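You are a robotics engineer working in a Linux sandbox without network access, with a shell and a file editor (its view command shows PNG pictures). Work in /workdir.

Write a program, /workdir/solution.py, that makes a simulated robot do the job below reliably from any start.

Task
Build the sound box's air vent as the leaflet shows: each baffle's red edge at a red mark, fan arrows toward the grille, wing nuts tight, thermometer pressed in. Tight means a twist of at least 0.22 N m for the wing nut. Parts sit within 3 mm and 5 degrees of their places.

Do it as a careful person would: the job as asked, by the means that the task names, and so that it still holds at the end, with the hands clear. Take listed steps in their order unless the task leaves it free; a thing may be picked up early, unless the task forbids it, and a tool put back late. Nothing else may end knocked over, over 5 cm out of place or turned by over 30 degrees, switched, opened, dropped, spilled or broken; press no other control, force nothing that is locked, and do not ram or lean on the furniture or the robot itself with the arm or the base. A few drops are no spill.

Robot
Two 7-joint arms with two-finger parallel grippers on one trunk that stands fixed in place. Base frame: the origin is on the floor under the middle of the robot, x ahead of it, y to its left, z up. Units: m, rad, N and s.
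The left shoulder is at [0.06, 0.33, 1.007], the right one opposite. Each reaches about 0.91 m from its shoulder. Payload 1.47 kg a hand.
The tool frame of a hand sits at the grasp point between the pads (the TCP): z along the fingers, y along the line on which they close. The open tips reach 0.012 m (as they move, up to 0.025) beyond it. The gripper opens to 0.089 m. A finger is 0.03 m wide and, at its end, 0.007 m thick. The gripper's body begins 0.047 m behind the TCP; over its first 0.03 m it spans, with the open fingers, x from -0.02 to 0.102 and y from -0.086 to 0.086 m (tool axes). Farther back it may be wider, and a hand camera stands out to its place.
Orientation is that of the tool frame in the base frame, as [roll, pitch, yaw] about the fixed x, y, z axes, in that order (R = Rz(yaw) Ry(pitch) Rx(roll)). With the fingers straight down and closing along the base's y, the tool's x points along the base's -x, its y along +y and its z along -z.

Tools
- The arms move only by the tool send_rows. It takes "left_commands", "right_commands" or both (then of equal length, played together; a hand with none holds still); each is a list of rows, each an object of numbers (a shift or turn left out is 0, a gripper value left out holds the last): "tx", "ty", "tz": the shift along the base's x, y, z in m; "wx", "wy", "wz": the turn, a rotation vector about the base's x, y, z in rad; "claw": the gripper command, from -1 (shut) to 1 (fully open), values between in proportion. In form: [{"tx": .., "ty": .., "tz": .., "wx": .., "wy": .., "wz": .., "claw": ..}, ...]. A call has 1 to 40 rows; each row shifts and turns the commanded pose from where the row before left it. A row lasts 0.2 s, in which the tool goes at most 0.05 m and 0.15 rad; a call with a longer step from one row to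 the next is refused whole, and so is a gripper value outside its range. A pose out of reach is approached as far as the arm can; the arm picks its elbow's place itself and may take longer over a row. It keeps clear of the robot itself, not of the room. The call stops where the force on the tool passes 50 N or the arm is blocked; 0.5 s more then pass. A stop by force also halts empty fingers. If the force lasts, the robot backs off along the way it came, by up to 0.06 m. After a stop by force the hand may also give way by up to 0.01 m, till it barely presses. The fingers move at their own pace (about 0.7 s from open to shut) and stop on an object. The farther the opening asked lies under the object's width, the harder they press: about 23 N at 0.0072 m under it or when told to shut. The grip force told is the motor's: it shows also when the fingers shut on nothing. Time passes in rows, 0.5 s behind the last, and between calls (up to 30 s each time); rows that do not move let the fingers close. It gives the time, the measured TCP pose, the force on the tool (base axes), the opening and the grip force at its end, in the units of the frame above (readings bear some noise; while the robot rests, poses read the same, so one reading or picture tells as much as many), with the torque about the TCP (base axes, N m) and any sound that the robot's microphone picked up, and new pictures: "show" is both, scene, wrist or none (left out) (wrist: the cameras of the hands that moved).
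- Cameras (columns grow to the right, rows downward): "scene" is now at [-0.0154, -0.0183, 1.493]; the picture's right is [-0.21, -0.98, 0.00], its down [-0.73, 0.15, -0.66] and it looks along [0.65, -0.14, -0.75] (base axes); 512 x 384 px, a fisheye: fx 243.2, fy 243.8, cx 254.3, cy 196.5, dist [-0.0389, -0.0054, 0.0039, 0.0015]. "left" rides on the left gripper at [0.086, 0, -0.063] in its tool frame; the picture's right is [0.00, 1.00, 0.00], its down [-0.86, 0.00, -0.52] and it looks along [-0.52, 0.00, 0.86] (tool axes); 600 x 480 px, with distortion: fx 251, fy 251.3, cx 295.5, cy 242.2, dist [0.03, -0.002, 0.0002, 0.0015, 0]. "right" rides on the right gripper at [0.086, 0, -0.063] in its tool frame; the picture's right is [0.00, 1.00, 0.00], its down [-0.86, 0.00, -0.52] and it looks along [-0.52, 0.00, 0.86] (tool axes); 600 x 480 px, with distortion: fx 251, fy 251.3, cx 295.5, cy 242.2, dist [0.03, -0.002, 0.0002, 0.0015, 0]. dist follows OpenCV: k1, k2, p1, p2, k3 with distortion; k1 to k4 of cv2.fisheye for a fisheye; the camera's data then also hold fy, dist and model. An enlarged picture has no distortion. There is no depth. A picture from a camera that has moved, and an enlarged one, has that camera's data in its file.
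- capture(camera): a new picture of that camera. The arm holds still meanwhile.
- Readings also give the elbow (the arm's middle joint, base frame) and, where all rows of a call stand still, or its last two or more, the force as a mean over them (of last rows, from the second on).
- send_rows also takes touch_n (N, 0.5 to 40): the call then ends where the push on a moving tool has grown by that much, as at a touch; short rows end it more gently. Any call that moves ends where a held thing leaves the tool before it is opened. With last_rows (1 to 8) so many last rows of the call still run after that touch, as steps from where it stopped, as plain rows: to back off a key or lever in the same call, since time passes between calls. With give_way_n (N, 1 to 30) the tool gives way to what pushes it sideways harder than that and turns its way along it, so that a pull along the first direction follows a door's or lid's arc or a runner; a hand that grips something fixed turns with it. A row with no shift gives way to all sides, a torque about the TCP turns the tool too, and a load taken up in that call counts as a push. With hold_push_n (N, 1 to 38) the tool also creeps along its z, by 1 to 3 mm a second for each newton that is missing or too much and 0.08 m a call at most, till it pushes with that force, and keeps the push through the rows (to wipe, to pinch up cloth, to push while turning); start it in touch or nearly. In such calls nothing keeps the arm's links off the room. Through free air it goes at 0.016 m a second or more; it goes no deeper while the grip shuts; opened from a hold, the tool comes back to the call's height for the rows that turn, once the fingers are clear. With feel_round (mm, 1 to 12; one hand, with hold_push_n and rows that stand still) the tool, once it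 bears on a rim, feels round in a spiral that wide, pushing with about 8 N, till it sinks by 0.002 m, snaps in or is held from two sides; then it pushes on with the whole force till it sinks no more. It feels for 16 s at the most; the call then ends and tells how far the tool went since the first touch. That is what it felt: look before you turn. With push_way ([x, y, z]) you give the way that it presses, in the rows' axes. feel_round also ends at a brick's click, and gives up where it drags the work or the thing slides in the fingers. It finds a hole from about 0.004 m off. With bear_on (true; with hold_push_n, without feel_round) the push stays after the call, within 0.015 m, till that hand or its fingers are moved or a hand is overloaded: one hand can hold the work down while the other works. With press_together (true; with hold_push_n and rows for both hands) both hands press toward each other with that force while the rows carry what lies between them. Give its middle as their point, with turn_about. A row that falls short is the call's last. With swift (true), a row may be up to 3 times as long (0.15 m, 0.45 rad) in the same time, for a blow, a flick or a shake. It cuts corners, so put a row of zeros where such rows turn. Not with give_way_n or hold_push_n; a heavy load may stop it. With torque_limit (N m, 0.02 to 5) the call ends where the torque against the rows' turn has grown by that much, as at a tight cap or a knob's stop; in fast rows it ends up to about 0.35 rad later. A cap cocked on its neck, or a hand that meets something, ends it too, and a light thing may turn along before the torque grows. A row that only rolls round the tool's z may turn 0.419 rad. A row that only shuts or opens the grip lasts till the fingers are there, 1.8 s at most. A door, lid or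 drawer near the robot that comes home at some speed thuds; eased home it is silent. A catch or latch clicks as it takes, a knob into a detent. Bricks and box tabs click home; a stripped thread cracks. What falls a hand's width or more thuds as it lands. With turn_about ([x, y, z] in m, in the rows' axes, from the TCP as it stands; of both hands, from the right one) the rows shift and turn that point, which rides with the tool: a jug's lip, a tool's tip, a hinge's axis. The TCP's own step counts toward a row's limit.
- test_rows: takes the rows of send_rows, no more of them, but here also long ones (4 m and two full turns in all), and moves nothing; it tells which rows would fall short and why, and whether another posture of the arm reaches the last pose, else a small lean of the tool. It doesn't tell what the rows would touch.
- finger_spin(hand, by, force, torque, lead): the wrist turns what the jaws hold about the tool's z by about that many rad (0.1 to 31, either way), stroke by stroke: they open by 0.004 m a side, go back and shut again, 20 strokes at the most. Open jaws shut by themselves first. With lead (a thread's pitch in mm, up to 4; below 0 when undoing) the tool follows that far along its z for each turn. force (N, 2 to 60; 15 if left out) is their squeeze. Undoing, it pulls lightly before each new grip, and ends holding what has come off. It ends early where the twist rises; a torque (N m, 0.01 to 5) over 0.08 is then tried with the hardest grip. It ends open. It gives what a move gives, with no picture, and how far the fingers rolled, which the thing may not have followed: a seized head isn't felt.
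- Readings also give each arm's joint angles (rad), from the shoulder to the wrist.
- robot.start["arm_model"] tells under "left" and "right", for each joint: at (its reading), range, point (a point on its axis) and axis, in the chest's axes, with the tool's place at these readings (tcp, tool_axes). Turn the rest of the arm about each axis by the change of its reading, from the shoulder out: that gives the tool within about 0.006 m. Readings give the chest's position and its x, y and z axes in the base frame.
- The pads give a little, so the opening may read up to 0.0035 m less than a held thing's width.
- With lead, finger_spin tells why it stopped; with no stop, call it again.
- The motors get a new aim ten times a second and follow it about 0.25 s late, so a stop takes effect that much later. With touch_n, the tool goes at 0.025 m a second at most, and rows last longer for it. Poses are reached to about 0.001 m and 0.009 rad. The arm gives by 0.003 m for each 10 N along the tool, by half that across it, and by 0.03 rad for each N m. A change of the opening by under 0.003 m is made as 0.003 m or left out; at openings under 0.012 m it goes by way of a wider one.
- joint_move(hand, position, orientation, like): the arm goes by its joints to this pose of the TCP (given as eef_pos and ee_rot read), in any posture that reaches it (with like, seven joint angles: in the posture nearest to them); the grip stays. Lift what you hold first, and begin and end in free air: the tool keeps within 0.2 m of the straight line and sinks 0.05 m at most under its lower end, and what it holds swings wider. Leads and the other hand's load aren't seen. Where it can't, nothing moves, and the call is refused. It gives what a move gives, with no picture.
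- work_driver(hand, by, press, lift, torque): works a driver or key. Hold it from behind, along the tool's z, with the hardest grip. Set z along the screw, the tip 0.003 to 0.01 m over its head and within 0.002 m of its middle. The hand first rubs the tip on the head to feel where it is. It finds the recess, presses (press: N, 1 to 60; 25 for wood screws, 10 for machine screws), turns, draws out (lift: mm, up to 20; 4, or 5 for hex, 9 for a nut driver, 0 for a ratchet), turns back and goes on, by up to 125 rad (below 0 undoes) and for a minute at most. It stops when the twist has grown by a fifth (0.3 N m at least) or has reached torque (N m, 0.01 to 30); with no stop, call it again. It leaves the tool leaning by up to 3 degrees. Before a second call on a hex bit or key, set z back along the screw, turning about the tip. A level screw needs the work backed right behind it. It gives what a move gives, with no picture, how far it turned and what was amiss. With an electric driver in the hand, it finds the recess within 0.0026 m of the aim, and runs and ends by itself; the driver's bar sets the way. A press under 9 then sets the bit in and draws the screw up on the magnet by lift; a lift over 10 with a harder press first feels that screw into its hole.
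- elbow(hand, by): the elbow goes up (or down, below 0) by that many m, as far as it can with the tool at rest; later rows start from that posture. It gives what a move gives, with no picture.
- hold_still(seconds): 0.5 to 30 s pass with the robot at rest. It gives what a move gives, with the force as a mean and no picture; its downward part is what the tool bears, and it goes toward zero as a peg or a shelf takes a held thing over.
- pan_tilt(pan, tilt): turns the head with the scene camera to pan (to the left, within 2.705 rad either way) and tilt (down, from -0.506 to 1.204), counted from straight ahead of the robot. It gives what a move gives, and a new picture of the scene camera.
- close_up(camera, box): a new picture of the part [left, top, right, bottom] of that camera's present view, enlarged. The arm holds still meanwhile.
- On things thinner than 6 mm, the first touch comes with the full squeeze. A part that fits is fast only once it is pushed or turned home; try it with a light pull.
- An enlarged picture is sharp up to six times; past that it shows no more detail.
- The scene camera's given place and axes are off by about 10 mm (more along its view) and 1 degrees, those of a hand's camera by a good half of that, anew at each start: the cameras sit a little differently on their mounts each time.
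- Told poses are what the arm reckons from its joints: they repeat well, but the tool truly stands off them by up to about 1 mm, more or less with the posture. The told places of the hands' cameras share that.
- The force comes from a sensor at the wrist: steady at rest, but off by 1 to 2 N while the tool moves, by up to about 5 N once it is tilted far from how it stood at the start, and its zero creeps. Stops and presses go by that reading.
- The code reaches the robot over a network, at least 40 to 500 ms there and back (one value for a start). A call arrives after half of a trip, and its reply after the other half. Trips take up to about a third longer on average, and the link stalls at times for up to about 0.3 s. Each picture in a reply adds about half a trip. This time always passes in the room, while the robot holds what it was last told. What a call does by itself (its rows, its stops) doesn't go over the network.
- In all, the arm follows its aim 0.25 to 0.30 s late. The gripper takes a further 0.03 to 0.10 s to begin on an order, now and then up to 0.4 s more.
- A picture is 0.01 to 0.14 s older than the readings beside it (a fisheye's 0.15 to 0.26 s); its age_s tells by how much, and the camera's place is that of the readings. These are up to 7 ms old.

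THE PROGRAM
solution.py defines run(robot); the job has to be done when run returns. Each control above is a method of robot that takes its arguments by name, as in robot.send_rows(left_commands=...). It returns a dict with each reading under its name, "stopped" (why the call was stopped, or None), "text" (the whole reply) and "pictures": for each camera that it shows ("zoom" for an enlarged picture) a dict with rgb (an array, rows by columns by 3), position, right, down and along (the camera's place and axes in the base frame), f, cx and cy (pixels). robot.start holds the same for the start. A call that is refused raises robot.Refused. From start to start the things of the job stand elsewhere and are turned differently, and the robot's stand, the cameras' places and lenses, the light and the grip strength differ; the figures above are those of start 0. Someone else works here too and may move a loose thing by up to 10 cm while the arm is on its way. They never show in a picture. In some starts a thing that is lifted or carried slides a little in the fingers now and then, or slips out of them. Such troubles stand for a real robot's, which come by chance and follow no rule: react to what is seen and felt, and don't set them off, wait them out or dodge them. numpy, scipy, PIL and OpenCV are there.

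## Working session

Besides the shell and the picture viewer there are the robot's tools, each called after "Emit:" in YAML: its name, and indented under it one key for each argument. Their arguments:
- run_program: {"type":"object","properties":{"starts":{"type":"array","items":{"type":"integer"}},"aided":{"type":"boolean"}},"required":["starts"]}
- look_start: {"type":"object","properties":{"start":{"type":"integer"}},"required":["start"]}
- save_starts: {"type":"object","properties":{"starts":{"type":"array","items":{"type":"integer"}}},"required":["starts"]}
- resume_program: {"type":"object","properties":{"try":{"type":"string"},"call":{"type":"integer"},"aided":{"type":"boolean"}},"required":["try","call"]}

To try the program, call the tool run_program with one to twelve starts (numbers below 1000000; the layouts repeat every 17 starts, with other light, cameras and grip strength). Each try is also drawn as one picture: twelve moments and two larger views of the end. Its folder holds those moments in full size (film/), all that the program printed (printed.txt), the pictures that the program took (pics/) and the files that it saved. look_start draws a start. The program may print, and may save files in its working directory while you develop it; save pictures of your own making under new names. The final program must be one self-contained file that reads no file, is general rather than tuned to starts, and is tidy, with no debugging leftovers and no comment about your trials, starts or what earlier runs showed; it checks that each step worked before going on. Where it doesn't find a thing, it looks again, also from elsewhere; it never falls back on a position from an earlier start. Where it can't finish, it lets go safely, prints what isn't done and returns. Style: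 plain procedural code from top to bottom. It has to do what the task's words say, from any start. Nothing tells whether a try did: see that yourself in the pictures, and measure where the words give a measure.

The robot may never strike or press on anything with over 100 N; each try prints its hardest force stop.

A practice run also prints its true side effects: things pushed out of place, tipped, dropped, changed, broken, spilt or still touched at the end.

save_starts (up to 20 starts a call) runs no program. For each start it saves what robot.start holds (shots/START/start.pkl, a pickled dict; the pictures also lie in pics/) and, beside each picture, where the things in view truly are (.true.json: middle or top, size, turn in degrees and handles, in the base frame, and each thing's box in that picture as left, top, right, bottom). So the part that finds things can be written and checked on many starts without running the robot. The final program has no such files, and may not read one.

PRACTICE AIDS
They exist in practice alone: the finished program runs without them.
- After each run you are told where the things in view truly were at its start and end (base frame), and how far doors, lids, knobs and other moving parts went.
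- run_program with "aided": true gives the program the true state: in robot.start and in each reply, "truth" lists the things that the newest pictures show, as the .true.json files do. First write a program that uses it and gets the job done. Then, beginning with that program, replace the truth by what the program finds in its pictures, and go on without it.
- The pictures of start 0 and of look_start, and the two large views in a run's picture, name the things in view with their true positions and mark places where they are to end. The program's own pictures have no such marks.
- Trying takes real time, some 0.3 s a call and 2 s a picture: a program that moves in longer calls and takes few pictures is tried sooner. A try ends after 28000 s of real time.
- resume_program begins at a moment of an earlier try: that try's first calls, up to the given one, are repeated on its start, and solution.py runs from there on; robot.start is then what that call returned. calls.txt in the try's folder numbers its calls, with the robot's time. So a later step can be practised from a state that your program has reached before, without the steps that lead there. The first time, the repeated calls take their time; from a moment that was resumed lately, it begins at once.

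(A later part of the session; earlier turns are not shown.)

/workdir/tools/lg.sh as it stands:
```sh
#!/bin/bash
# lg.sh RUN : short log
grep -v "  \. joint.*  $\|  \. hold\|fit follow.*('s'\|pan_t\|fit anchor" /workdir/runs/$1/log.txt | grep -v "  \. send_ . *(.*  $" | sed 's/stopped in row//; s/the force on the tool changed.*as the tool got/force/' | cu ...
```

Emit:
run_program:
  starts: [0,1,2,4,6,7,9,11,14]
  aided: true

```text
start 0: the program ran to its end; ended at 1151 s after 468 calls; force stops 0; side effects: none; picture: runs/040_start0/film.png
truly, at the start (base frame, m): plywood duct middle [0.694, -0.141, 0.79], turned -92.0 degrees; green grille middle [0.572, -0.469, 0.781], turned -91.0 degrees; fan middle [0.553, -0.639, 0.776], turned 155.0 degrees; baffle board middle [0.607, 0.282, 0.781], turned -119.0 degrees; baffle board middle [0.583, 0.238, 0.781], turned -119.0 degrees; baffle board middle [0.559, 0.194, 0.781], turned -119.0 degrees; baffle board middle [0.535, 0.151, 0.781], turned -119.0 degrees; dust filter middle [0.573, -0.409, 0.781], turned -91.0 degrees; duct lid middle [0.536, -0.137, 0.746], turned -94.0 degrees; wing nut middle [0.794, -0.401, 0.799], turned -11.0 degrees; dial thermometer middle [0.673, -0.64, 0.742], turned 171.0 degrees; baffle holder middle [0.571, 0.216, 0.741], turned -119.0 degrees
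truly, at the end (base frame, m): plywood duct middle [0.684, -0.132, 0.79], turned -87.0 degrees; baffle board middle [0.607, 0.282, 0.781], turned -119.0 degrees; baffle board middle [0.583, 0.238, 0.781], turned -119.0 degrees; baffle board middle [0.689, -0.219, 0.786], turned 93.0 degrees; baffle board middle [0.532, 0.095, 0.777], turned -127.0 degrees; dust filter middle [0.691, -0.267, 0.786], turned -87.0 degrees; duct lid middle [0.676, -0.131, 0.866], turned -92.0 degrees; wing nut middle [0.794, -0.401, 0.799], turned -11.0 degrees; wing nut middle [0.783, -0.455, 0.799], turned -11.0 degrees; dial thermometer middle [0.673, -0.64, 0.742], turned 171.0 degrees; fan holder middle [0.572, -0.474, 0.741], turned -91.0 degrees
Trouble: injected drop
Trouble: injected drop
Trouble: injected drop
Trouble: injected drop
Trouble: injected drop
Trouble: the duct is not in sight
Trouble: the duct is not in sight
Trouble: the duct is not in sight
Trouble: the duct is not in sight
Trouble: the duct is not in sight
Trouble: the duct is not in sight
Not done: the lid is not on; the thermometer is not pressed in; the nut holder may be out of its place

start 1: the program ran to its end; ended at 4572 s after 1801 calls; force stops 0; side effects: vent filter on the floor; picture: runs/040_start1/film.png
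truly, at the start (base frame, m): plywood duct middle [0.581, -0.095, 0.79], turned -87.0 degrees; green grille middle [0.408, -0.412, 0.781], turned -89.0 degrees; fan middle [0.357, -0.592, 0.776], turned 136.0 degrees; baffle board middle [0.447, 0.319, 0.781], turned -78.0 degrees; baffle board middle [0.458, 0.271, 0.781], turned -78.0 degrees; baffle board middle [0.468, 0.222, 0.781], turned -78.0 degrees; baffle board middle [0.479, 0.173, 0.781], turned -78.0 degrees; dust filter middle [0.407, -0.352, 0.781], turned -89.0 degrees; duct lid middle [0.352, -0.094, 0.746], turned -91.0 degrees; wing nut middle [0.624, -0.345, 0.799], turned 8.0 degrees; wing nut middle [0.631, -0.399, 0.799], turned 8.0 degrees; dial thermometer middle [0.525, -0.541, 0.742], turned 26.0 degrees; baffle holder middle [0.463, 0.246, 0.741], turned -78.0 degrees; fan holder middle [0.408, -0.417, 0.741], turned -89.0 degrees; wing nut holder middle [0.632, -0.404, 0.762], turned -82.0 degrees
truly, at the end (base frame, m): plywood duct middle [0.581, -0.096, 0.79], turned -87.0 degrees; baffle board middle [0.447, 0.319, 0.781], turned -78.0 degrees; baffle board middle [0.458, 0.271, 0.781], turned -78.0 degrees; baffle board middle [0.587, -0.184, 0.786], turned 93.0 degrees; baffle board middle [0.58, -0.077, 0.765], turned -177.0 degrees; dust filter middle [0.138, -0.255, 0.007], turned 32.0 degrees; duct lid middle [0.557, -0.089, 0.861], turned -88.0 degrees; wing nut middle [0.624, -0.345, 0.799], turned 8.0 degrees; wing nut middle [0.631, -0.399, 0.799], turned 8.0 degrees; dial thermometer middle [0.525, -0.541, 0.742], turned 26.0 degrees; fan holder middle [0.408, -0.417, 0.741], turned -89.0 degrees
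Trouble: injected drop
Trouble: the filter slipped out of the fingers
Trouble: the filter is nowhere to be seen
Trouble: the filter is nowhere to be seen
Trouble: the filter is nowhere to be seen
Trouble: the filter is nowhere to be seen
Trouble: the filter is nowhere to be seen
Trouble: injected drop
Trouble: injected drop
Trouble: the fingers did not close on the grille
Trouble: the fingers did not close on the grille
Trouble: injected drop
Trouble: injected drop
Trouble: the duct is not in sight
Trouble: the duct is not in sight
Trouble: the duct is not in sight
Trouble: the duct is not in sight
Trouble: the duct is not in sight
Trouble: the duct is not in sight
Not done: the lid is not on; the thermometer is not pressed in; the nut holder may be out of its place

start 2: the program ran to its end; ended at 1860 s after 712 calls; force stops 0; side effects: none; picture: runs/040_start2/film.png
truly, at the start (base frame, m): plywood duct middle [0.645, -0.036, 0.79], turned -104.0 degrees; green grille middle [0.522, -0.385, 0.781], turned -95.0 degrees; fan middle [0.516, -0.45, 0.78], turned 85.0 degrees; baffle board middle [0.548, 0.39, 0.781], turned -114.0 degrees; baffle board middle [0.528, 0.344, 0.781], turned -114.0 degrees; baffle board middle [0.508, 0.299, 0.781], turned -114.0 degrees; baffle board middle [0.488, 0.253, 0.781], turned -114.0 degrees; dust filter middle [0.528, -0.326, 0.781], turned -95.0 degrees; duct lid middle [0.435, -0.01, 0.746], turned -90.0 degrees; wing nut middle [0.65, -0.37, 0.799], turned -6.0 degrees; dial thermometer middle [0.8, -0.312, 0.742], turned 174.0 degrees; baffle holder middle [0.518, 0.321, 0.741], turned -114.0 degrees
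truly, at the end (base frame, m): plywood duct middle [0.644, -0.042, 0.79], turned -104.0 degrees; green grille middle [0.568, -0.339, 0.755], turned 26.0 degrees; fan middle [0.671, 0.062, 0.785], turned -104.0 degrees; baffle board middle [0.622, -0.128, 0.786], turned 76.0 degrees; baffle board middle [0.528, 0.344, 0.781], turned -114.0 degrees; baffle board middle [0.508, 0.299, 0.781], turned -114.0 degrees; baffle board middle [0.488, 0.253, 0.781], turned -114.0 degrees; dust filter middle [0.611, -0.173, 0.786], turned 76.0 degrees; duct lid middle [0.52, -0.01, 0.746], turned -105.0 degrees; wing nut middle [0.659, -0.315, 0.799], turned -7.0 degrees; wing nut middle [0.652, -0.37, 0.799], turned -7.0 degrees; dial thermometer middle [0.8, -0.312, 0.742], turned 174.0 degrees; fan holder middle [0.522, -0.39, 0.741], turned -95.0 degrees
Trouble: injected drop
Trouble: injected drop
Trouble: injected drop
Trouble: the fingers did not close on the grille
Trouble: the grille slipped out of the fingers
Trouble: the fingers did not close on the grille
Trouble: the grille slipped out of the fingers
Trouble: the grille slipped out of the fingers
Trouble: the fingers did not close on the grille
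Trouble: injected drop
Trouble: the fingers did not close on the baffle
Trouble: the fingers did not close on the baffle
Trouble: injected drop
Trouble: no hand can bring the lid to its place
Trouble: no hand can bring the lid to its place
Trouble: no hand can bring the lid to its place
Trouble: no hand can bring the lid to its place
Trouble: no hand can bring the lid to its place
Trouble: no hand can bring the lid to its place
Not done: the lid is not on; the thermometer is not pressed in; the nut holder may be out of its place

start 4: the program ran to its end; ended at 3324 s after 1172 calls; force stops 0; side effects: none; picture: runs/040_start4/film.png
truly, at the start (base frame, m): plywood duct middle [0.599, 0.008, 0.79], turned -93.0 degrees; green grille middle [0.53, -0.33, 0.781], turned -90.0 degrees; fan middle [0.506, -0.53, 0.776], turned -11.0 degrees; baffle board middle [0.579, 0.445, 0.781], turned -61.0 degrees; baffle board middle [0.603, 0.401, 0.781], turned -61.0 degrees; baffle board middle [0.628, 0.357, 0.781], turned -61.0 degrees; baffle board middle [0.652, 0.313, 0.781], turned -61.0 degrees; dust filter middle [0.53, -0.27, 0.781], turned -90.0 degrees; duct lid middle [0.452, 0.003, 0.746], turned -91.0 degrees; wing nut middle [0.641, -0.266, 0.799], turned 1.0 degrees; wing nut middle [0.641, -0.321, 0.799], turned 1.0 degrees; dial thermometer middle [0.784, -0.374, 0.742], turned 119.0 degrees; baffle holder middle [0.616, 0.379, 0.741], turned -61.0 degrees; fan holder middle [0.53, -0.335, 0.741], turned -90.0 degrees
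truly, at the end (base frame, m): plywood duct middle [0.599, 0.008, 0.79], turned -93.0 degrees; baffle board middle [0.579, 0.445, 0.781], turned -61.0 degrees; baffle board middle [0.603, 0.401, 0.781], turned -61.0 degrees; baffle board middle [0.628, 0.357, 0.781], turned -61.0 degrees; baffle board middle [0.733, 0.203, 0.739], turned -118.0 degrees; dust filter middle [0.592, -0.156, 0.786], turned -93.0 degrees; duct lid middle [0.599, 0.009, 0.851], turned -92.0 degrees; wing nut middle [0.641, -0.266, 0.799], turned 1.0 degrees; wing nut middle [0.641, -0.321, 0.799], turned 1.0 degrees; dial thermometer middle [0.677, -0.006, 0.752], turned -48.0 degrees
Trouble: injected drop
Trouble: no hand can bring the filter to its place
Trouble: the filter is not where it was
Trouble: no hand can bring the filter to its place
Trouble: no hand can bring the filter to its place
Trouble: no hand can bring the filter to its place
Trouble: no hand can bring the filter to its place
Trouble: injected drop
Trouble: injected drop
Trouble: injected drop
Trouble: the fingers did not close on the baffle
Trouble: the fingers did not close on the baffle
Trouble: the fingers did not close on the baffle
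Trouble: the fingers did not close on the baffle
Trouble: the fingers did not close on the baffle
Trouble: the fingers did not close on the baffle
Trouble: injected drop
Trouble: injected drop
Trouble: no hand can bring the thermometer to its place
Trouble: no hand can bring the thermometer to its place
Trouble: no hand can bring the thermometer to its place
Trouble: no hand can bring the thermometer to its place
Trouble: no hand can bring the thermometer to its place
Trouble: no hand can bring the thermometer to its place
The air vent is built.

start 6: the program crashed; ended at 2473 s after 883 calls; force stops 0; side effects: vent filter on the floor; picture: runs/040_start6/film.png
truly, at the start (base frame, m): plywood duct middle [0.706, -0.009, 0.79], turned -74.0 degrees; green grille middle [0.544, -0.372, 0.781], turned -91.0 degrees; fan middle [0.666, -0.495, 0.776], turned -45.0 degrees; baffle board middle [0.507, 0.425, 0.781], turned -84.0 degrees; baffle board middle [0.512, 0.375, 0.781], turned -84.0 degrees; baffle board middle [0.518, 0.326, 0.781], turned -84.0 degrees; baffle board middle [0.523, 0.276, 0.781], turned -84.0 degrees; dust filter middle [0.545, -0.312, 0.781], turned -91.0 degrees; duct lid middle [0.496, -0.011, 0.746], turned -93.0 degrees; wing nut middle [0.707, -0.262, 0.799], turned -5.0 degrees; wing nut middle [0.703, -0.317, 0.799], turned -5.0 degrees; dial thermometer middle [0.835, -0.387, 0.742], turned -33.0 degrees; fan holder middle [0.544, -0.377, 0.741], turned -91.0 degrees; wing nut holder middle [0.702, -0.322, 0.762], turned -95.0 degrees; baffle holder middle [0.515, 0.351, 0.741], turned -84.0 degrees
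truly, at the end (base frame, m): plywood duct middle [0.687, -0.019, 0.79], turned -80.0 degrees; green grille middle [0.544, -0.372, 0.781], turned -91.0 degrees; fan middle [0.666, -0.495, 0.776], turned -45.0 degrees; baffle board middle [0.507, 0.425, 0.781], turned -84.0 degrees; baffle board middle [0.512, 0.375, 0.781], turned -84.0 degrees; baffle board middle [0.518, 0.326, 0.781], turned -84.0 degrees; baffle board middle [0.523, 0.276, 0.781], turned -84.0 degrees; dust filter middle [0.045, -0.435, 0.007], turned 46.0 degrees; duct lid middle [0.496, -0.011, 0.746], turned -93.0 degrees; wing nut middle [0.744, -0.272, 0.799], turned -4.0 degrees; wing nut middle [0.74, -0.327, 0.799], turned -5.0 degrees; dial thermometer middle [0.835, -0.387, 0.742], turned -33.0 degrees; fan holder middle [0.544, -0.377, 0.741], turned -91.0 degrees; wing nut holder middle [0.74, -0.332, 0.762], turned -94.0 degrees
seen
Trouble: the filter is nowhere to be seen
Traceback (most recent call last):
  File "solution.py", line 2084, in run
    while left and persist(*left[0][1:]):
                   ~~~~~~~^^^^^^^^^^^^^^
  File "solution.py", line 2173, in persist
    ok=_persist(step,a,tries);log('RESULT step',a,'OK' if ok else 'LOST')
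  File "solution.py", line 2060, in persist
    look_for(name)
    ~~~~~~~~^^^^^^
  File "solution.py", line 1284, in look_for
    T, merit = best_find(name, views)
               ~~~~~~~~~^^^^^^^^^^^^^
  File "solution.py", line 1266, in best_find
    T, merit = match(name, best, views, play(3, 12), 30)
               ~~~~~^^^^^^^^^^^^^^^^^^^^^^^^^^^^^^^^^^^^
  File "solution.py", line 2126, in g
    t=_time.time();pre=_copy.copy(PLACE);r=f(*a,**k);after(r,pre,_time.time()-t,*a,**k);return r
                                           ~^^^^^^^^
  File "solution.py", line 1069, in match
    pose, share = fit(name, pose, views, size * steps)
                  ~~~^^^^^^^^^^^^^^^^^^^^^^^^^^^^^^^^^
  File "solution.py", line 2126, in g
    t=_time.time();pre=_copy.copy(PLACE);r=f(*a,**k);after(r,pre,_time.time()-t,*a,**k);return r
                                           ~^^^^^^^^
  File "solution.py", line 893, in fit
    points, normals, found, worth, sigma = matches(name, pose, view, slack)
                                           ~~~~~~~^^^^^^^^^^^^^^^^^^^^^^^^^
  File "solution.py", line 849, in matches
    worth, offset = peaks_of(edge_strength(view, T, points, normals, int(2.5 * slack * sigma.max()) + 2))
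                             ~~~~~~~~~~~~~^^^^^^^^^^^^^^^^^^^^^^^^^^^^^^^^^^^^^^^^^^^^^^^^^^^^^^^^^^^^^^
  File "solution.py", line 829, in edge_strength
    dx, dy = (np.mean([cv2.remap(slope, (line + k * run).astype(np.float32), None, cv2.INTER_LINEAR)
    ^^^^^^
  File "solution.py", line 829, in <genexpr>
    dx, dy = (np.mean([cv2.remap(slope, (line + k * run).astype(np.float32), None, cv2.INTER_LINEAR)
                       ~~~~~~~~~^^^^^^^^^^^^^^^^^^^^^^^^^^^^^^^^^^^^^^^^^^^^^^^^^^^^^^^^^^^^^^^^^^^^
cv2.error: OpenCV(4.12.0) /io/opencv/modules/imgproc/src/imgwarp.cpp:1713: error: (-215:Assertion failed) dst.cols < SHRT_MAX && dst.rows < SHRT_MAX && src.cols < SHRT_MAX && src.rows < SHRT_MAX in function 'remap'

start 7: the program ran to its end; ended at 1862 s after 649 calls; force stops 0; side effects: none; picture: runs/040_start7/film.png
truly, at the start (base frame, m): plywood duct middle [0.62, -0.136, 0.79], turned -103.0 degrees; green grille middle [0.458, -0.48, 0.781], turned -82.0 degrees; fan middle [0.677, -0.651, 0.776], turned 8.0 degrees; baffle board middle [0.484, 0.281, 0.781], turned -59.0 degrees; baffle board middle [0.51, 0.238, 0.781], turned -59.0 degrees; baffle board middle [0.535, 0.195, 0.781], turned -59.0 degrees; baffle board middle [0.561, 0.152, 0.781], turned -59.0 degrees; dust filter middle [0.45, -0.421, 0.781], turned -82.0 degrees; duct lid middle [0.444, -0.117, 0.746], turned -91.0 degrees; wing nut middle [0.588, -0.41, 0.799], turned 6.0 degrees; wing nut middle [0.594, -0.465, 0.799], turned 6.0 degrees; dial thermometer middle [0.6, -0.525, 0.773], turned -84.0 degrees; baffle holder middle [0.522, 0.217, 0.741], turned -59.0 degrees
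truly, at the end (base frame, m): plywood duct middle [0.62, -0.136, 0.79], turned -103.0 degrees; baffle board middle [0.484, 0.281, 0.781], turned -59.0 degrees; baffle board middle [0.51, 0.238, 0.781], turned -59.0 degrees; baffle board middle [0.535, 0.195, 0.781], turned -59.0 degrees; baffle board middle [0.544, 0.059, 0.749], turned -25.0 degrees; dust filter middle [0.59, -0.269, 0.786], turned 77.0 degrees; duct lid middle [0.59, -0.126, 0.859], turned -98.0 degrees; wing nut middle [0.588, -0.41, 0.799], turned 6.0 degrees; wing nut middle [0.594, -0.465, 0.799], turned 6.0 degrees; dial thermometer middle [0.6, -0.525, 0.773], turned -84.0 degrees; fan holder middle [0.459, -0.485, 0.741], turned -82.0 degrees; wing nut holder middle [0.594, -0.47, 0.762], turned -84.0 degrees
Trouble: injected drop
Trouble: injected drop
Trouble: injected drop
Trouble: injected drop
Trouble: the fingers did not close on the baffle
Trouble: the fingers did not close on the baffle
Trouble: the fingers did not close on the baffle
Trouble: the fingers did not close on the baffle
Trouble: the fingers did not close on the baffle
Trouble: the fingers did not close on the baffle
Trouble: injected drop
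Trouble: the duct is not in sight
Trouble: the duct is not in sight
Trouble: the duct is not in sight
Trouble: the duct is not in sight
Trouble: the duct is not in sight
Trouble: the duct is not in sight
Not done: the lid is not on; the thermometer is not pressed in; the nut holder may be out of its place

start 9: the program ran to its end; ended at 8868 s after 3393 calls; force stops 0; side effects: vent dial on the floor; picture: runs/040_start9/film.png
truly, at the start (base frame, m): plywood duct middle [0.717, 0.014, 0.79], turned -87.0 degrees; green grille middle [0.631, -0.322, 0.781], turned -89.0 degrees; fan middle [0.53, -0.383, 0.776], turned 156.0 degrees; baffle board middle [0.731, 0.422, 0.781], turned -98.0 degrees; baffle board middle [0.724, 0.372, 0.781], turned -98.0 degrees; baffle board middle [0.716, 0.323, 0.781], turned -98.0 degrees; baffle board middle [0.709, 0.274, 0.781], turned -98.0 degrees; dust filter middle [0.631, -0.262, 0.781], turned -89.0 degrees; duct lid middle [0.549, 0.011, 0.746], turned -88.0 degrees; wing nut middle [0.751, -0.248, 0.799], turned -2.0 degrees; wing nut middle [0.748, -0.303, 0.799], turned -2.0 degrees; dial thermometer middle [0.714, -0.499, 0.742], turned 81.0 degrees; fan holder middle [0.631, -0.327, 0.741], turned -89.0 degrees; wing nut holder middle [0.748, -0.308, 0.762], turned -92.0 degrees
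truly, at the end (base frame, m): plywood duct middle [0.707, 0.014, 0.79], turned -89.0 degrees; green grille middle [0.706, 0.164, 0.786], turned -89.0 degrees; fan middle [0.706, 0.122, 0.785], turned -89.0 degrees; baffle board middle [0.731, 0.422, 0.781], turned -98.0 degrees; baffle board middle [0.707, -0.074, 0.786], turned 91.0 degrees; baffle board middle [0.716, 0.323, 0.781], turned -98.0 degrees; baffle board middle [0.709, 0.274, 0.781], turned -98.0 degrees; dust filter middle [0.191, -0.118, 0.053], turned -24.0 degrees; duct lid middle [0.707, 0.014, 0.851], turned -89.0 degrees; wing nut middle [0.75, -0.244, 0.799], turned -2.0 degrees; wing nut middle [0.748, -0.3, 0.799], turned -2.0 degrees
Trouble: injected drop
Trouble: the filter is nowhere to be seen
Trouble: the filter is nowhere to be seen
Trouble: the filter is nowhere to be seen
Trouble: the filter is nowhere to be seen
Trouble: the filter is nowhere to be seen
Trouble: the filter is nowhere to be seen
Trouble: injected drop
Trouble: injected drop
Trouble: the grille slipped out of the fingers
Trouble: the fingers did not close on the grille
Trouble: the baffle does not go down into its place
Trouble: injected drop
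Trouble: injected drop
Trouble: injected drop
Trouble: no hand can bring the thermometer to its place
Trouble: the thermometer is nowhere to be seen
Trouble: no hand can bring the thermometer to its place
Trouble: no hand can bring the thermometer to its place
Trouble: no hand can bring the thermometer to its place
Trouble: no hand can bring the thermometer to its place
The air vent is built.

start 11: the program ran to its end; ended at 2704 s after 962 calls; force stops 0; side effects: vent baffle3 on the floor; picture: runs/040_start11/film.png
truly, at the start (base frame, m): plywood duct middle [0.632, -0.06, 0.79], turned -78.0 degrees; green grille middle [0.53, -0.38, 0.781], turned -90.0 degrees; fan middle [0.528, -0.583, 0.776], turned -157.0 degrees; baffle board middle [0.483, 0.384, 0.781], turned -98.0 degrees; baffle board middle [0.476, 0.335, 0.781], turned -98.0 degrees; baffle board middle [0.469, 0.285, 0.781], turned -98.0 degrees; baffle board middle [0.462, 0.236, 0.781], turned -98.0 degrees; dust filter middle [0.53, -0.32, 0.781], turned -90.0 degrees; duct lid middle [0.454, -0.033, 0.746], turned -87.0 degrees; wing nut middle [0.643, -0.321, 0.799], turned 0.0 degrees; dial thermometer middle [0.746, -0.401, 0.742], turned 85.0 degrees; baffle holder middle [0.472, 0.31, 0.741], turned -98.0 degrees; fan holder middle [0.53, -0.385, 0.741], turned -90.0 degrees; wing nut holder middle [0.643, -0.381, 0.762], turned -90.0 degrees
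truly, at the end (base frame, m): plywood duct middle [0.635, -0.061, 0.79], turned -79.0 degrees; green grille middle [0.606, 0.086, 0.786], turned 101.0 degrees; fan middle [0.615, 0.045, 0.785], turned -79.0 degrees; baffle board middle [0.483, 0.384, 0.781], turned -98.0 degrees; baffle board middle [0.476, 0.335, 0.781], turned -98.0 degrees; baffle board middle [0.469, 0.285, 0.781], turned -98.0 degrees; baffle board middle [0.239, 0.182, 0.009], turned 41.0 degrees; dust filter middle [0.662, -0.194, 0.786], turned 101.0 degrees; duct lid middle [0.454, -0.053, 0.746], turned -66.0 degrees; wing nut middle [0.643, -0.321, 0.799], turned 0.0 degrees; wing nut middle [0.643, -0.376, 0.799], turned 0.0 degrees; dial thermometer middle [0.746, -0.401, 0.742], turned 85.0 degrees; fan holder middle [0.53, -0.385, 0.741], turned -90.0 degrees
Trouble: injected drop
Trouble: the fingers did not close on the filter
Trouble: the fingers did not close on the filter
Trouble: injected drop
Trouble: injected drop
Trouble: the fingers did not close on the grille
Trouble: injected drop
Trouble: the fingers did not close on the baffle
Trouble: the fingers did not close on the baffle
Trouble: the fingers did not close on the baffle
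Trouble: the fingers did not close on the baffle
Trouble: the fingers did not close on the baffle
Trouble: the fingers did not close on the baffle
Trouble: injected drop
Trouble: the lid is not where it was
Trouble: the fingers did not close on the lid
Trouble: the fingers did not close on the lid
Trouble: the fingers did not close on the lid
Trouble: the lid is not where it was
Trouble: the fingers did not close on the lid
Not done: the lid is not on; the thermometer is not pressed in; the nut holder may be out of its place

start 14: the program ran to its end; ended at 1315 s after 524 calls; force stops 0; side effects: vent fan was dropped, not set down; vent grille was dropped, not set down; vent lid was dropped, not set down; picture: runs/040_start14/film.png
truly, at the start (base frame, m): plywood duct middle [0.642, -0.043, 0.79], turned 79.0 degrees; green grille middle [0.555, -0.377, 0.781], turned -88.0 degrees; fan middle [0.457, -0.508, 0.776], turned 70.0 degrees; baffle board middle [0.603, 0.367, 0.781], turned -91.0 degrees; baffle board middle [0.602, 0.317, 0.781], turned -91.0 degrees; baffle board middle [0.601, 0.267, 0.781], turned -91.0 degrees; baffle board middle [0.601, 0.217, 0.781], turned -91.0 degrees; dust filter middle [0.553, -0.317, 0.781], turned -88.0 degrees; duct lid middle [0.451, -0.03, 0.746], turned 97.0 degrees; wing nut middle [0.692, -0.35, 0.799], turned -6.0 degrees; dial thermometer middle [0.787, -0.519, 0.769], turned 32.0 degrees; baffle holder middle [0.602, 0.292, 0.741], turned -91.0 degrees; fan holder middle [0.555, -0.382, 0.741], turned -88.0 degrees
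truly, at the end (base frame, m): plywood duct middle [0.645, -0.031, 0.79], turned 79.0 degrees; green grille middle [0.616, -0.179, 0.786], turned -101.0 degrees; fan middle [0.625, -0.137, 0.785], turned 79.0 degrees; baffle board middle [0.603, 0.367, 0.781], turned -91.0 degrees; baffle board middle [0.602, 0.317, 0.781], turned -91.0 degrees; baffle board middle [0.601, 0.267, 0.781], turned -91.0 degrees; baffle board middle [0.661, 0.056, 0.786], turned -101.0 degrees; dust filter middle [0.67, 0.104, 0.786], turned 79.0 degrees; duct lid middle [0.526, -0.03, 0.746], turned 79.0 degrees; wing nut middle [0.692, -0.35, 0.799], turned -6.0 degrees; wing nut middle [0.686, -0.405, 0.799], turned -6.0 degrees; dial thermometer middle [0.787, -0.519, 0.769], turned 32.0 degrees
Trouble: injected drop
Trouble: the fingers did not close on the filter
Trouble: injected drop
Trouble: injected drop
Trouble: injected drop
Trouble: injected drop
Trouble: no hand can bring the lid to its place
Trouble: no hand can bring the lid to its place
Trouble: no hand can bring the lid to its place
Trouble: no hand can bring the lid to its place
Trouble: no hand can bring the lid to its place
Trouble: no hand can bring the lid to its place
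Not done: the lid is not on; the thermometer is not pressed in; the nut holder may be out of its place
```

```bash
cd /workdir; date -d '+462 minutes'; for s in 0 1 2 4 6 7 9 11 14; do echo "=== $s"; grep "RESULT" runs/040_start$s/log.txt | sed 's/RESULT //; s/step //' | cut -c1-75 | paste -sd' ' | sed "s/, -\?[0-9]*, \[[0-9., ]*\])//g; s/'baffle 1'[^]]*//g"; done
```

```text
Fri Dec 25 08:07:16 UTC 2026
=== 0
[108 238] dropped filter [ 0.584 -0.4    0.948] [157 346] (['filter'] OK [174 376] dropped fan [ 0.704 -0.33   0.976] [223 518] (['fan'] OK [240 546] dropped grille [ 0.576 -0.444  0.964] [290 676] (['grille'] OK [306 704] dropped baffle 1 [0.553 0.129 0.988] [377 891] ([] OK [394 919] dropped lid [ 0.639 -0.133  0.932] [464 1116] () LOST
=== 1
[82 203] dropped filter [ 0.487 -0.321  0.974] [1404 3520] (['filter'] LOST [1420 3570] dropped fan [ 0.566 -0.386  0.985] [1485 3740] (['fan'] OK [1504 3778] dropped grille [ 0.589 -0.067  0.988] [1642 4147] (['grille'] OK [1659 4182] dropped baffle 2 [0.554 0.039 0.985] [1710 4312] ([]  [1727 4338] dropped lid [ 0.523 -0.083  0.924] [1797 4536] () LOST
=== 2
[97 212] dropped filter [ 0.611 -0.236  0.969] [150 345] (['filter'] OK [167 375] dropped fan [ 0.689 -0.112  0.956] [218 521] (['fan'] OK [237 556] dropped grille [ 0.596 -0.344  0.971] [448 1168] (['grille'] LOST [463 1198] dropped baffle 4 [0.578 0.346 0.943] [603 1566] ([] O [621 1594] dropped lid [ 0.473 -0.009  0.896] [708 1824] () LOST
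=== 4
[92 228] dropped filter [ 0.582 -0.211  0.989] [284 784] (['filter'] LOST [300 842] dropped fan [ 0.648 -0.003  0.996] [349 970] (['fan'] OK [367 1007] dropped grille [ 0.606 -0.196  0.968] [434 1170] (['grille'] OK [451 1204] dropped baffle 2 [0.656 0.225 0.979] [671 1827] ([] L [687 1857] dropped lid [ 0.467 -0.002  0.911] [743 1978] () OK [786 2070] dropped thermometer [0.56  0.006 0.962] [1168 3288] () LOST [1168 3288] () OK
=== 6
[109 264] dropped filter [ 0.616 -0.257  0.946]
=== 7
[91 235] dropped filter [ 0.478 -0.393  0.916] [156 415] (['filter'] OK [174 457] dropped fan [ 0.74  -0.308  0.948] [242 642] (['fan'] OK [261 682] dropped grille [ 0.527 -0.411  0.971] [326 861] (['grille'] OK [344 906] dropped baffle 4 [0.577 0.088 0.949] [561 1586] ([] L [575 1613] dropped lid [ 0.548 -0.121  0.926] [645 1823] () LOST
=== 9
[110 252] dropped filter [ 0.667 -0.215  0.977] [1624 4001] (['filter'] LOST [1638 4046] dropped fan [ 0.564 -0.351  0.951] [1709 4230] (['fan'] OK [1729 4263] dropped grille [ 0.649 -0.31   0.965] [1867 4652] (['grille'] OK [1975 4885] dropped baffle 4 [ 0.485 -0.059  0.954] [2047 5063] ([]  [2063 5090] dropped lid [0.547 0.019 0.821] [2113 5197] () OK [2156 5288] dropped thermometer [0.648 0.023 0.986] [3374 8798] () LOST [3387 8858] () OK
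=== 11
[93 233] dropped filter [ 0.617 -0.246  0.978] [239 652] (['filter'] OK [259 690] dropped fan [ 0.668 -0.119  0.994] [313 831] (['fan'] OK [331 868] dropped grille [ 0.566 -0.294  0.972] [432 1149] (['grille'] OK [449 1187] dropped baffle 4 [0.456 0.231 0.942] [665 1832] ([] L [681 1863] dropped lid [ 0.522 -0.032  0.913] [956 2695] () LOST
=== 14
[93 245] dropped filter [ 0.683 -0.003  0.965] [201 522] (['filter'] OK [220 558] dropped fan [ 0.491 -0.476  0.949] [269 682] (['fan'] OK [285 710] dropped grille [ 0.596 -0.296  0.956] [353 875] (['grille'] OK [369 907] dropped baffle 4 [0.614 0.166 0.968] [422 1032] ([] O [438 1058] dropped lid [ 0.514 -0.022  0.929] [520 1279] () LOST
```

```bash
cd /workdir
L(){ tools/lg.sh 040_start$1 ${4:-190} | awk -F'[][ ]' -v a=$2 -v b=$3 '$2>=a && $2<=b' | grep -v "SEARCH thermo\|SEARCH leaf\|fit follow duct"; }; echo; L 1 82 135; echo; awk -F'[][ ]' '$2>=104 && $2<=114' runs/040_start6/log.txt | cut -c1-200;  echo; awk -F'[][ ]' '$2>=107 && $2<=114' runs/040_start9/log.txt | cut -c1-200
```

```text
[82 203]   . send_ r  (557.2 -279.2 1046.0 | -179.9 0.0 2.1) F [0.0, 0.1, 0.0] M [-0.02, 0.01, 0.01] w 0.0 g 22.7  thud
[82 203] RESULT dropped filter [ 0.487 -0.321  0.974]
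[82 203] TROUBLE injected drop
[94 213] SEARCH baffle 2 [94] ['0.63', '0.62', '0.62'] (477.0 172.7 780.0 | -0.0 0.1 -77.4) ERR(-2.0 -0.3 -1.0 yaw 1 tilt 0/0) 7.0s
[94 213] SEARCH baffle 3 [94] ['0.55', '0.55', '0.55'] (455.0 270.1 780.0 | -0.0 0.0 -77.2) ERR(-3.0 -0.9 -1.0 yaw 1 tilt 0/0) 11.8s
[94 213] SEARCH baffle 4 [94] ['0.55', '0.55', '0.14'] (465.8 221.5 780.0 | -0.0 0.1 -77.3) ERR(-2.2 -0.5 -1.0 yaw 1 tilt 0/0) 12.4s
[94 213] SEARCH filter [94] ['0.18', '0.18', '0.14'] (288.4 -496.7 780.1 | -0.0 -0.0 -160.2) ERR(-6.6 -238.7 35.1 yaw -9 tilt 0/92) 19.3s
[94 213] SEARCH baffle 3 [94] ['0.55', '0.55', '0.54'] (455.1 270.2 779.9 | -0.0 0.1 -77.2) ERR(-2.9 -0.8 -1.1 yaw 1 tilt 0/0) 12.8s
[94 213] SEARCH baffle 4 [94] ['0.55', '0.55', '0.14'] (465.8 221.5 780.0 | -0.0 0.1 -77.3) ERR(-2.2 -0.5 -1.0 yaw 1 tilt 0/0) 10.0s
[94 213] FOLLOW filter False
[94 213] SEARCH filter [94] ['0.18', '0.15', '0.14'] (272.6 -479.8 780.2 | -0.0 -0.0 -147.5) ERR(-22.4 -221.8 35.2 yaw 4 tilt 0/92) 13.3s
[103 255] SEARCH filter [97, 100, 103] ['0.00', '0.00', '0.00'] (543.7 -665.1 780.0 | 0.0 0.0 4.4) ERR(248.7 -407.1 35.0 yaw -25 tilt 0/92) 14.9s
[103 255] SEARCH filter [97, 100, 103] ['0.08', '0.05', '0.03'] (447.5 -324.9 910.0 | 37.3 38.2 7.5) ERR(152.5 -66.9 165.0 yaw -21 tilt 51/92) 27.9s
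[113 281] SEARCH filter [107, 110, 113] ['0.03', '0.02', '0.02'] (533.3 128.3 780.0 | 0.0 0.0 179.9) ERR(238.3 386.3 35.0 yaw -29 tilt 0/92) 19.7s
[113 281] SEARCH filter [107, 110, 113] ['0.17', '0.10', '0.07'] (594.0 -96.2 922.0 | -116.6 -25.6 3.4) ERR(299.0 161.8 177.0 yaw -26 tilt 114/92) 29.9s
[123 306] SEARCH filter [117, 120, 123] ['0.11', '0.09', '0.08'] (297.7 -262.5 780.4 | 0.0 -0.0 37.5) ERR(2.7 -4.5 35.4 yaw 8 tilt 0/92) 35.0s
[123 306] SEARCH filter [117, 120, 123] ['0.80', '0.80', '0.80'] (295.2 -258.2 745.4 | 36.8 87.2 34.2) ERR(0.2 -0.2 0.4 yaw 5 tilt 88/92) 62.6s
[123 306] STEP 0 put_in_plate (['filter'], -136, [0.0, 180.0]) real 1225 cpu 276 MB 270
[123 306] PLAN HANDOVER filter left to None cost 6.8 grasp (-29.5 18.0 45.5 | 97.0 0.0 90.0) 105.8s
[130 349] fit follow filter [('l', 130)] share 0.53 d (-0.1 0.7 -0.8 | -0.2 -0.6 -0.4) ERR(0.0 0.5 -0.4 yaw -4 tilt 87/92)
[131 354]   . send_ l {'touch_n': 6} (342.7 -244.0 821.9 | -175.7 -1.6 86.9) F [0.0, 0.0, -0.4] M [0.0, 0.0, 0.0] w 22.4 g 0.0  
[132 358]   . send_ l {'touch_n': 4} (339.6 -243.4 775.1 | -175.7 -1.6 86.9) F [-0.3, 0.0, 0.3] M [-0.02, -0.01, 0.0] w 22.4 g 0.0 STOP  14 (left hand): force 
[134 360]   . send_ l {'touch_n': 12} (339.8 -243.4 790.3 | -175.7 -1.5 86.9) F [-0.1, 0.0, -0.3] M [0.01, -0.02, 0.0] w 0.0 g 22.8 STOP  4 (left hand): the held thing left the tool 
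[134 360] TROUBLE the filter slipped out of the fingers
[135 361]   . send_ l  (339.8 -243.3 790.1 | -175.7 -1.6 86.9) F [-0.4, 0.0, -0.5] M [0.02, -0.05, 0.0] w 18.8 g 0.1  thud, thud

[104 254]   . send_ r  (526.3 -312.8 819.3 | 179.3 -10.0 -1.3) F [-0.1, -0.4, -0.1] M [0.06, -0.02, 0.01] w 13.5 g 28.0  
[105 257]   . send_ r {'touch_n': 12} (526.4 -312.2 849.4 | 179.4 -10.0 -1.3) F [0.3, -0.3, -0.7] M [0.04, 0.04, 0.0] w 13.5 g 27.4  
[106 258]   . send_ r  (526.2 -312.4 889.4 | 179.4 -10.2 -1.3) F [0.0, -0.3, -0.5] M [0.05, 0.0, 0.0] w 13.5 g 27.7  
[107 260]   . joint r  (615.6 -256.7 946.4 | 179.3 -10.2 3.2) F [0.1, -0.6, -0.7] M [0.07, -0.01, 0.01] w 13.5 g 27.7  
[108 262]   . send_ r  (671.2 -203.8 988.6 | 179.2 -10.2 3.1) F [-0.2, -0.5, -0.1] M [0.07, -0.02, 0.0] w 22.4 g 0.0  
[109 264]   . send_ r  (671.1 -203.8 1028.0 | 179.3 -10.3 3.1) F [-0.5, -0.3, -0.4] M [0.04, -0.08, 0.0] w 0.0 g 22.7  thud
[109 264] RESULT dropped filter [ 0.616 -0.257  0.946]
[109 264] TROUBLE injected drop
[110 265]   . send_ r  (671.1 -203.8 1027.9 | 179.3 -10.3 3.1) F [-0.4, -0.4, -0.1] M [0.05, -0.07, 0.0] w 24.0 g 0.0  
[111 268]   . send_ r  (664.4 -203.6 1067.9 | 179.3 -10.3 3.1) F [0.1, -0.4, -0.2] M [0.05, 0.0, 0.01] w 24.0 g 0.1  
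[112 270]   . joint r  (520.7 -498.0 1069.0 | -175.1 4.0 -56.1) F [-0.2, -0.1, -0.2] M [0.01, -0.05, 0.0] w 24.0 g 0.0  
[113 272]   . joint r  (301.2 -599.3 1060.1 | -179.9 20.1 -114.7) F [-0.2, -0.2, -0.1] M [0.02, -0.03, -0.02] w 24.0 g 0.1  
[114 274]   . hold_ r  (301.3 -599.2 1060.0 | -179.9 20.1 -115.1) F [0.0, 0.2, 0.0] M [-0.04, 0.01, -0.01] w 24.0 g 0.1  

[107 247]   . joint r  (629.2 -262.6 950.0 | -180.0 -15.2 1.0) F [-0.1, -0.1, 0.0] M [0.0, 0.01, -0.02] w 13.7 g 27.9  
[108 248]   . joint r  (667.5 -214.4 976.7 | 179.9 -15.1 1.0) F [0.0, 0.0, -0.7] M [0.0, 0.0, 0.0] w 13.7 g 27.7  
[109 250]   . send_ r  (708.6 -145.6 1011.0 | -180.0 -15.0 1.0) F [0.6, -0.3, 0.0] M [0.06, 0.09, 0.0] w 22.8 g 0.1  
[110 252]   . send_ r  (708.1 -144.6 1051.2 | -179.9 -15.2 1.0) F [0.3, -0.1, 0.3] M [0.01, 0.06, 0.01] w 0.0 g 22.9  thud, thud
[110 252] RESULT dropped filter [ 0.667 -0.215  0.977]
[110 252] TROUBLE injected drop
[111 253]   . send_ r  (708.1 -144.6 1051.2 | -179.9 -15.2 1.0) F [0.4, 0.1, 0.3] M [-0.01, 0.09, 0.0] w 23.9 g 0.1  
[112 255]   . send_ r  (697.7 -144.8 1089.7 | -179.9 -15.2 1.0) F [0.4, 0.0, 0.2] M [0.01, 0.08, 0.01] w 23.9 g 0.1  
[113 256]   . joint r  (551.8 -492.2 1084.0 | -174.6 2.2 -56.9) F [0.1, -0.2, 0.3] M [0.01, 0.03, 0.01] w 23.9 g 0.1  
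[114 258]   . joint r  (298.9 -599.7 1060.5 | 180.0 20.2 -115.1) F [0.2, -0.2, 0.7] M [0.0, 0.05, 0.02] w 23.9 g 0.1  
```

```bash
cd /workdir; for s in 2 4 7 11; do echo == $s; grep -B5 "did not close on the baffle" runs/040_start$s/log.txt | grep "g 2[0-9]\|g 1[0-9]" | cut -c1-170 | head -3;  grep "PLAN.*baffle" runs/040_start$s/log.txt | cut -c1-150 | head -4; done; for s in 0 1 9 14; do grep "PLAN.*baffle" runs/040_start$s/log.txt | cut -c1-150 | tail -2; done
```

```text
== 2
[499 1300]   . send_ l  (617.9 222.5 762.7 | 179.5 0.3 100.0) F [0.0, 0.9, -0.3] M [-0.11, 0.01, -0.04] w 54.7 g 27.8  
[536 1403]   . send_ l  (618.1 246.6 764.5 | 179.7 0.2 99.8) F [-0.9, 0.5, 4.8] M [0.03, -0.17, -0.04] w 51.8 g 27.5  
[448 1168] PLAN  baffle 4 left to duct cost 0.9 grasp (0.0 -12.5 39.4 | 180.0 -25.0 -90.0) 13.6s
[489 1255] PLAN HANDOVER baffle 4 left to None cost 4.5 grasp (-27.5 -17.0 0.0 | -0.0 90.0 0.0) 27.0s
[526 1359] PLAN HANDOVER baffle 4 left to None cost 4.9 grasp (-27.5 -17.0 -25.0 | -0.0 90.0 0.0) 13.3s
[562 1462] PLAN HANDOVER baffle 4 left to None cost 5.1 grasp (-27.5 -17.0 25.0 | -0.0 90.0 0.0) 20.7s
== 4
[487 1308]   . send_ l  (716.9 174.8 762.4 | -179.7 -0.2 -28.1) F [-0.4, 0.1, 0.5] M [0.0, -0.04, 0.04] w 54.7 g 27.8  
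[523 1414]   . send_ l  (741.1 164.4 764.2 | -179.5 0.1 -28.4) F [-0.1, 0.3, 3.4] M [0.0, -0.1, 0.04] w 52.4 g 27.9  
[559 1513]   . send_ l  (720.8 180.1 762.1 | -179.6 0.2 -28.1) F [-0.2, 0.2, 0.3] M [-0.01, -0.01, 0.03] w 54.7 g 27.7  
[434 1170] PLAN  baffle 2 left to duct cost 0.6 grasp (0.0 -14.0 39.9 | 180.0 -10.0 -90.0) 9.2s
[477 1263] PLAN HANDOVER baffle 2 left to None cost 4.5 grasp (-27.5 -17.0 0.0 | 180.0 -90.0 0.0) 12.1s
[513 1367] PLAN HANDOVER baffle 2 left to None cost 5.1 grasp (-27.5 -17.0 25.0 | 180.0 -90.0 0.0) 20.3s
[549 1471] PLAN HANDOVER baffle 2 left to None cost 5.5 grasp (-27.5 -17.0 0.0 | 180.0 -90.0 0.0) 9.6s
== 7
[379 1018]   . send_ l  (509.6 17.4 774.0 | 165.4 -5.3 -137.4) F [-0.4, 0.4, 0.2] M [-0.03, -0.08, 0.01] w 52.5 g 28.0  
[416 1134]   . send_ l  (508.1 20.7 774.3 | 165.8 -5.8 -137.7) F [-0.2, 0.4, 0.0] M [-0.04, -0.05, 0.01] w 52.5 g 27.7  
[451 1246]   . send_ l  (506.0 22.9 774.3 | 164.9 -6.3 -137.8) F [-0.2, 0.1, 0.1] M [0.0, -0.05, -0.01] w 52.5 g 27.8  
[326 861] PLAN  baffle 4 right to duct cost 0.5 grasp (-0.0 -16.0 39.9 | 180.0 -10.0 90.0) 15.1s
[370 971] PLAN HANDOVER baffle 4 left to None cost 4.4 grasp (27.5 -17.0 25.0 | 0.0 -90.0 0.0) 33.3s
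[406 1086] PLAN HANDOVER baffle 4 left to None cost 4.9 grasp (27.5 -17.0 25.0 | 0.0 -90.0 0.0) 38.3s
[442 1198] PLAN HANDOVER baffle 4 left to None cost 5.6 grasp (27.5 -17.0 25.0 | 0.0 -90.0 0.0) 31.6s
== 11
[484 1295]   . send_ l  (475.3 169.3 771.8 | -179.9 0.6 -99.3) F [-0.7, 0.6, 3.2] M [0.0, 0.02, -0.02] w 55.1 g 27.8  
[519 1401]   . send_ l  (478.6 169.5 772.7 | 179.1 -0.2 76.1) F [-0.8, 0.7, 3.2] M [-0.03, -0.01, -0.02] w 54.7 g 27.0  
[555 1506]   . send_ l  (479.7 169.2 770.8 | 178.9 0.0 76.0) F [-2.2, 1.2, 4.5] M [-0.03, 0.0, -0.07] w 55.1 g 27.6  
[432 1149] PLAN  baffle 4 right to duct cost 0.7 grasp (0.0 -15.0 40.0 | 180.0 0.0 -90.0) 14.3s
[475 1249] PLAN HANDOVER baffle 4 left to None cost 5.1 grasp (-27.5 -17.0 -25.0 | 180.0 -90.0 0.0) 46.9s
[510 1356] PLAN HANDOVER baffle 4 left to None cost 4.2 grasp (27.5 -17.0 25.0 | 0.0 -90.0 0.0) 32.7s
[546 1462] PLAN HANDOVER baffle 4 left to None cost 6.7 grasp (27.5 -17.0 25.0 | 0.0 -90.0 0.0) 30.6s
[332 762] PLAN  baffle 2 left to None cost 2.1 grasp (-0.0 -15.0 40.0 | 180.0 0.0 90.0) 142.4s
[352 830] PLAN  baffle 2 right to duct cost 1.3 grasp (0.0 -12.5 39.4 | 180.0 -25.0 -90.0) 7.3s
[1642 4147] PLAN  baffle 2 right to duct cost 0.3 grasp (0.0 -15.0 40.0 | 180.0 0.0 -90.0) 3.0s
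[1686 4240] PLAN  baffle 4 right to duct cost 0.4 grasp (0.0 -15.5 40.0 | 180.0 5.0 -90.0) 2.7s
[1937 4791] PLAN HANDOVER baffle 4 left to None cost 7.3 grasp (-0.0 -12.9 39.6 | 180.0 20.0 90.0) 20.0s
[2002 4946] PLAN HANDOVER baffle 4 right to None cost 6.4 grasp (27.5 -17.0 25.0 | 0.0 -90.0 0.0) 7.6s
[353 875] PLAN  baffle 4 left to duct cost 0.3 grasp (-0.0 -15.5 40.0 | 180.0 -5.0 90.0) 12.9s
[395 962] PLAN  baffle 4 right to duct cost 1.9 grasp (-0.0 -17.5 39.4 | 180.0 -25.0 90.0) 3.4s
```

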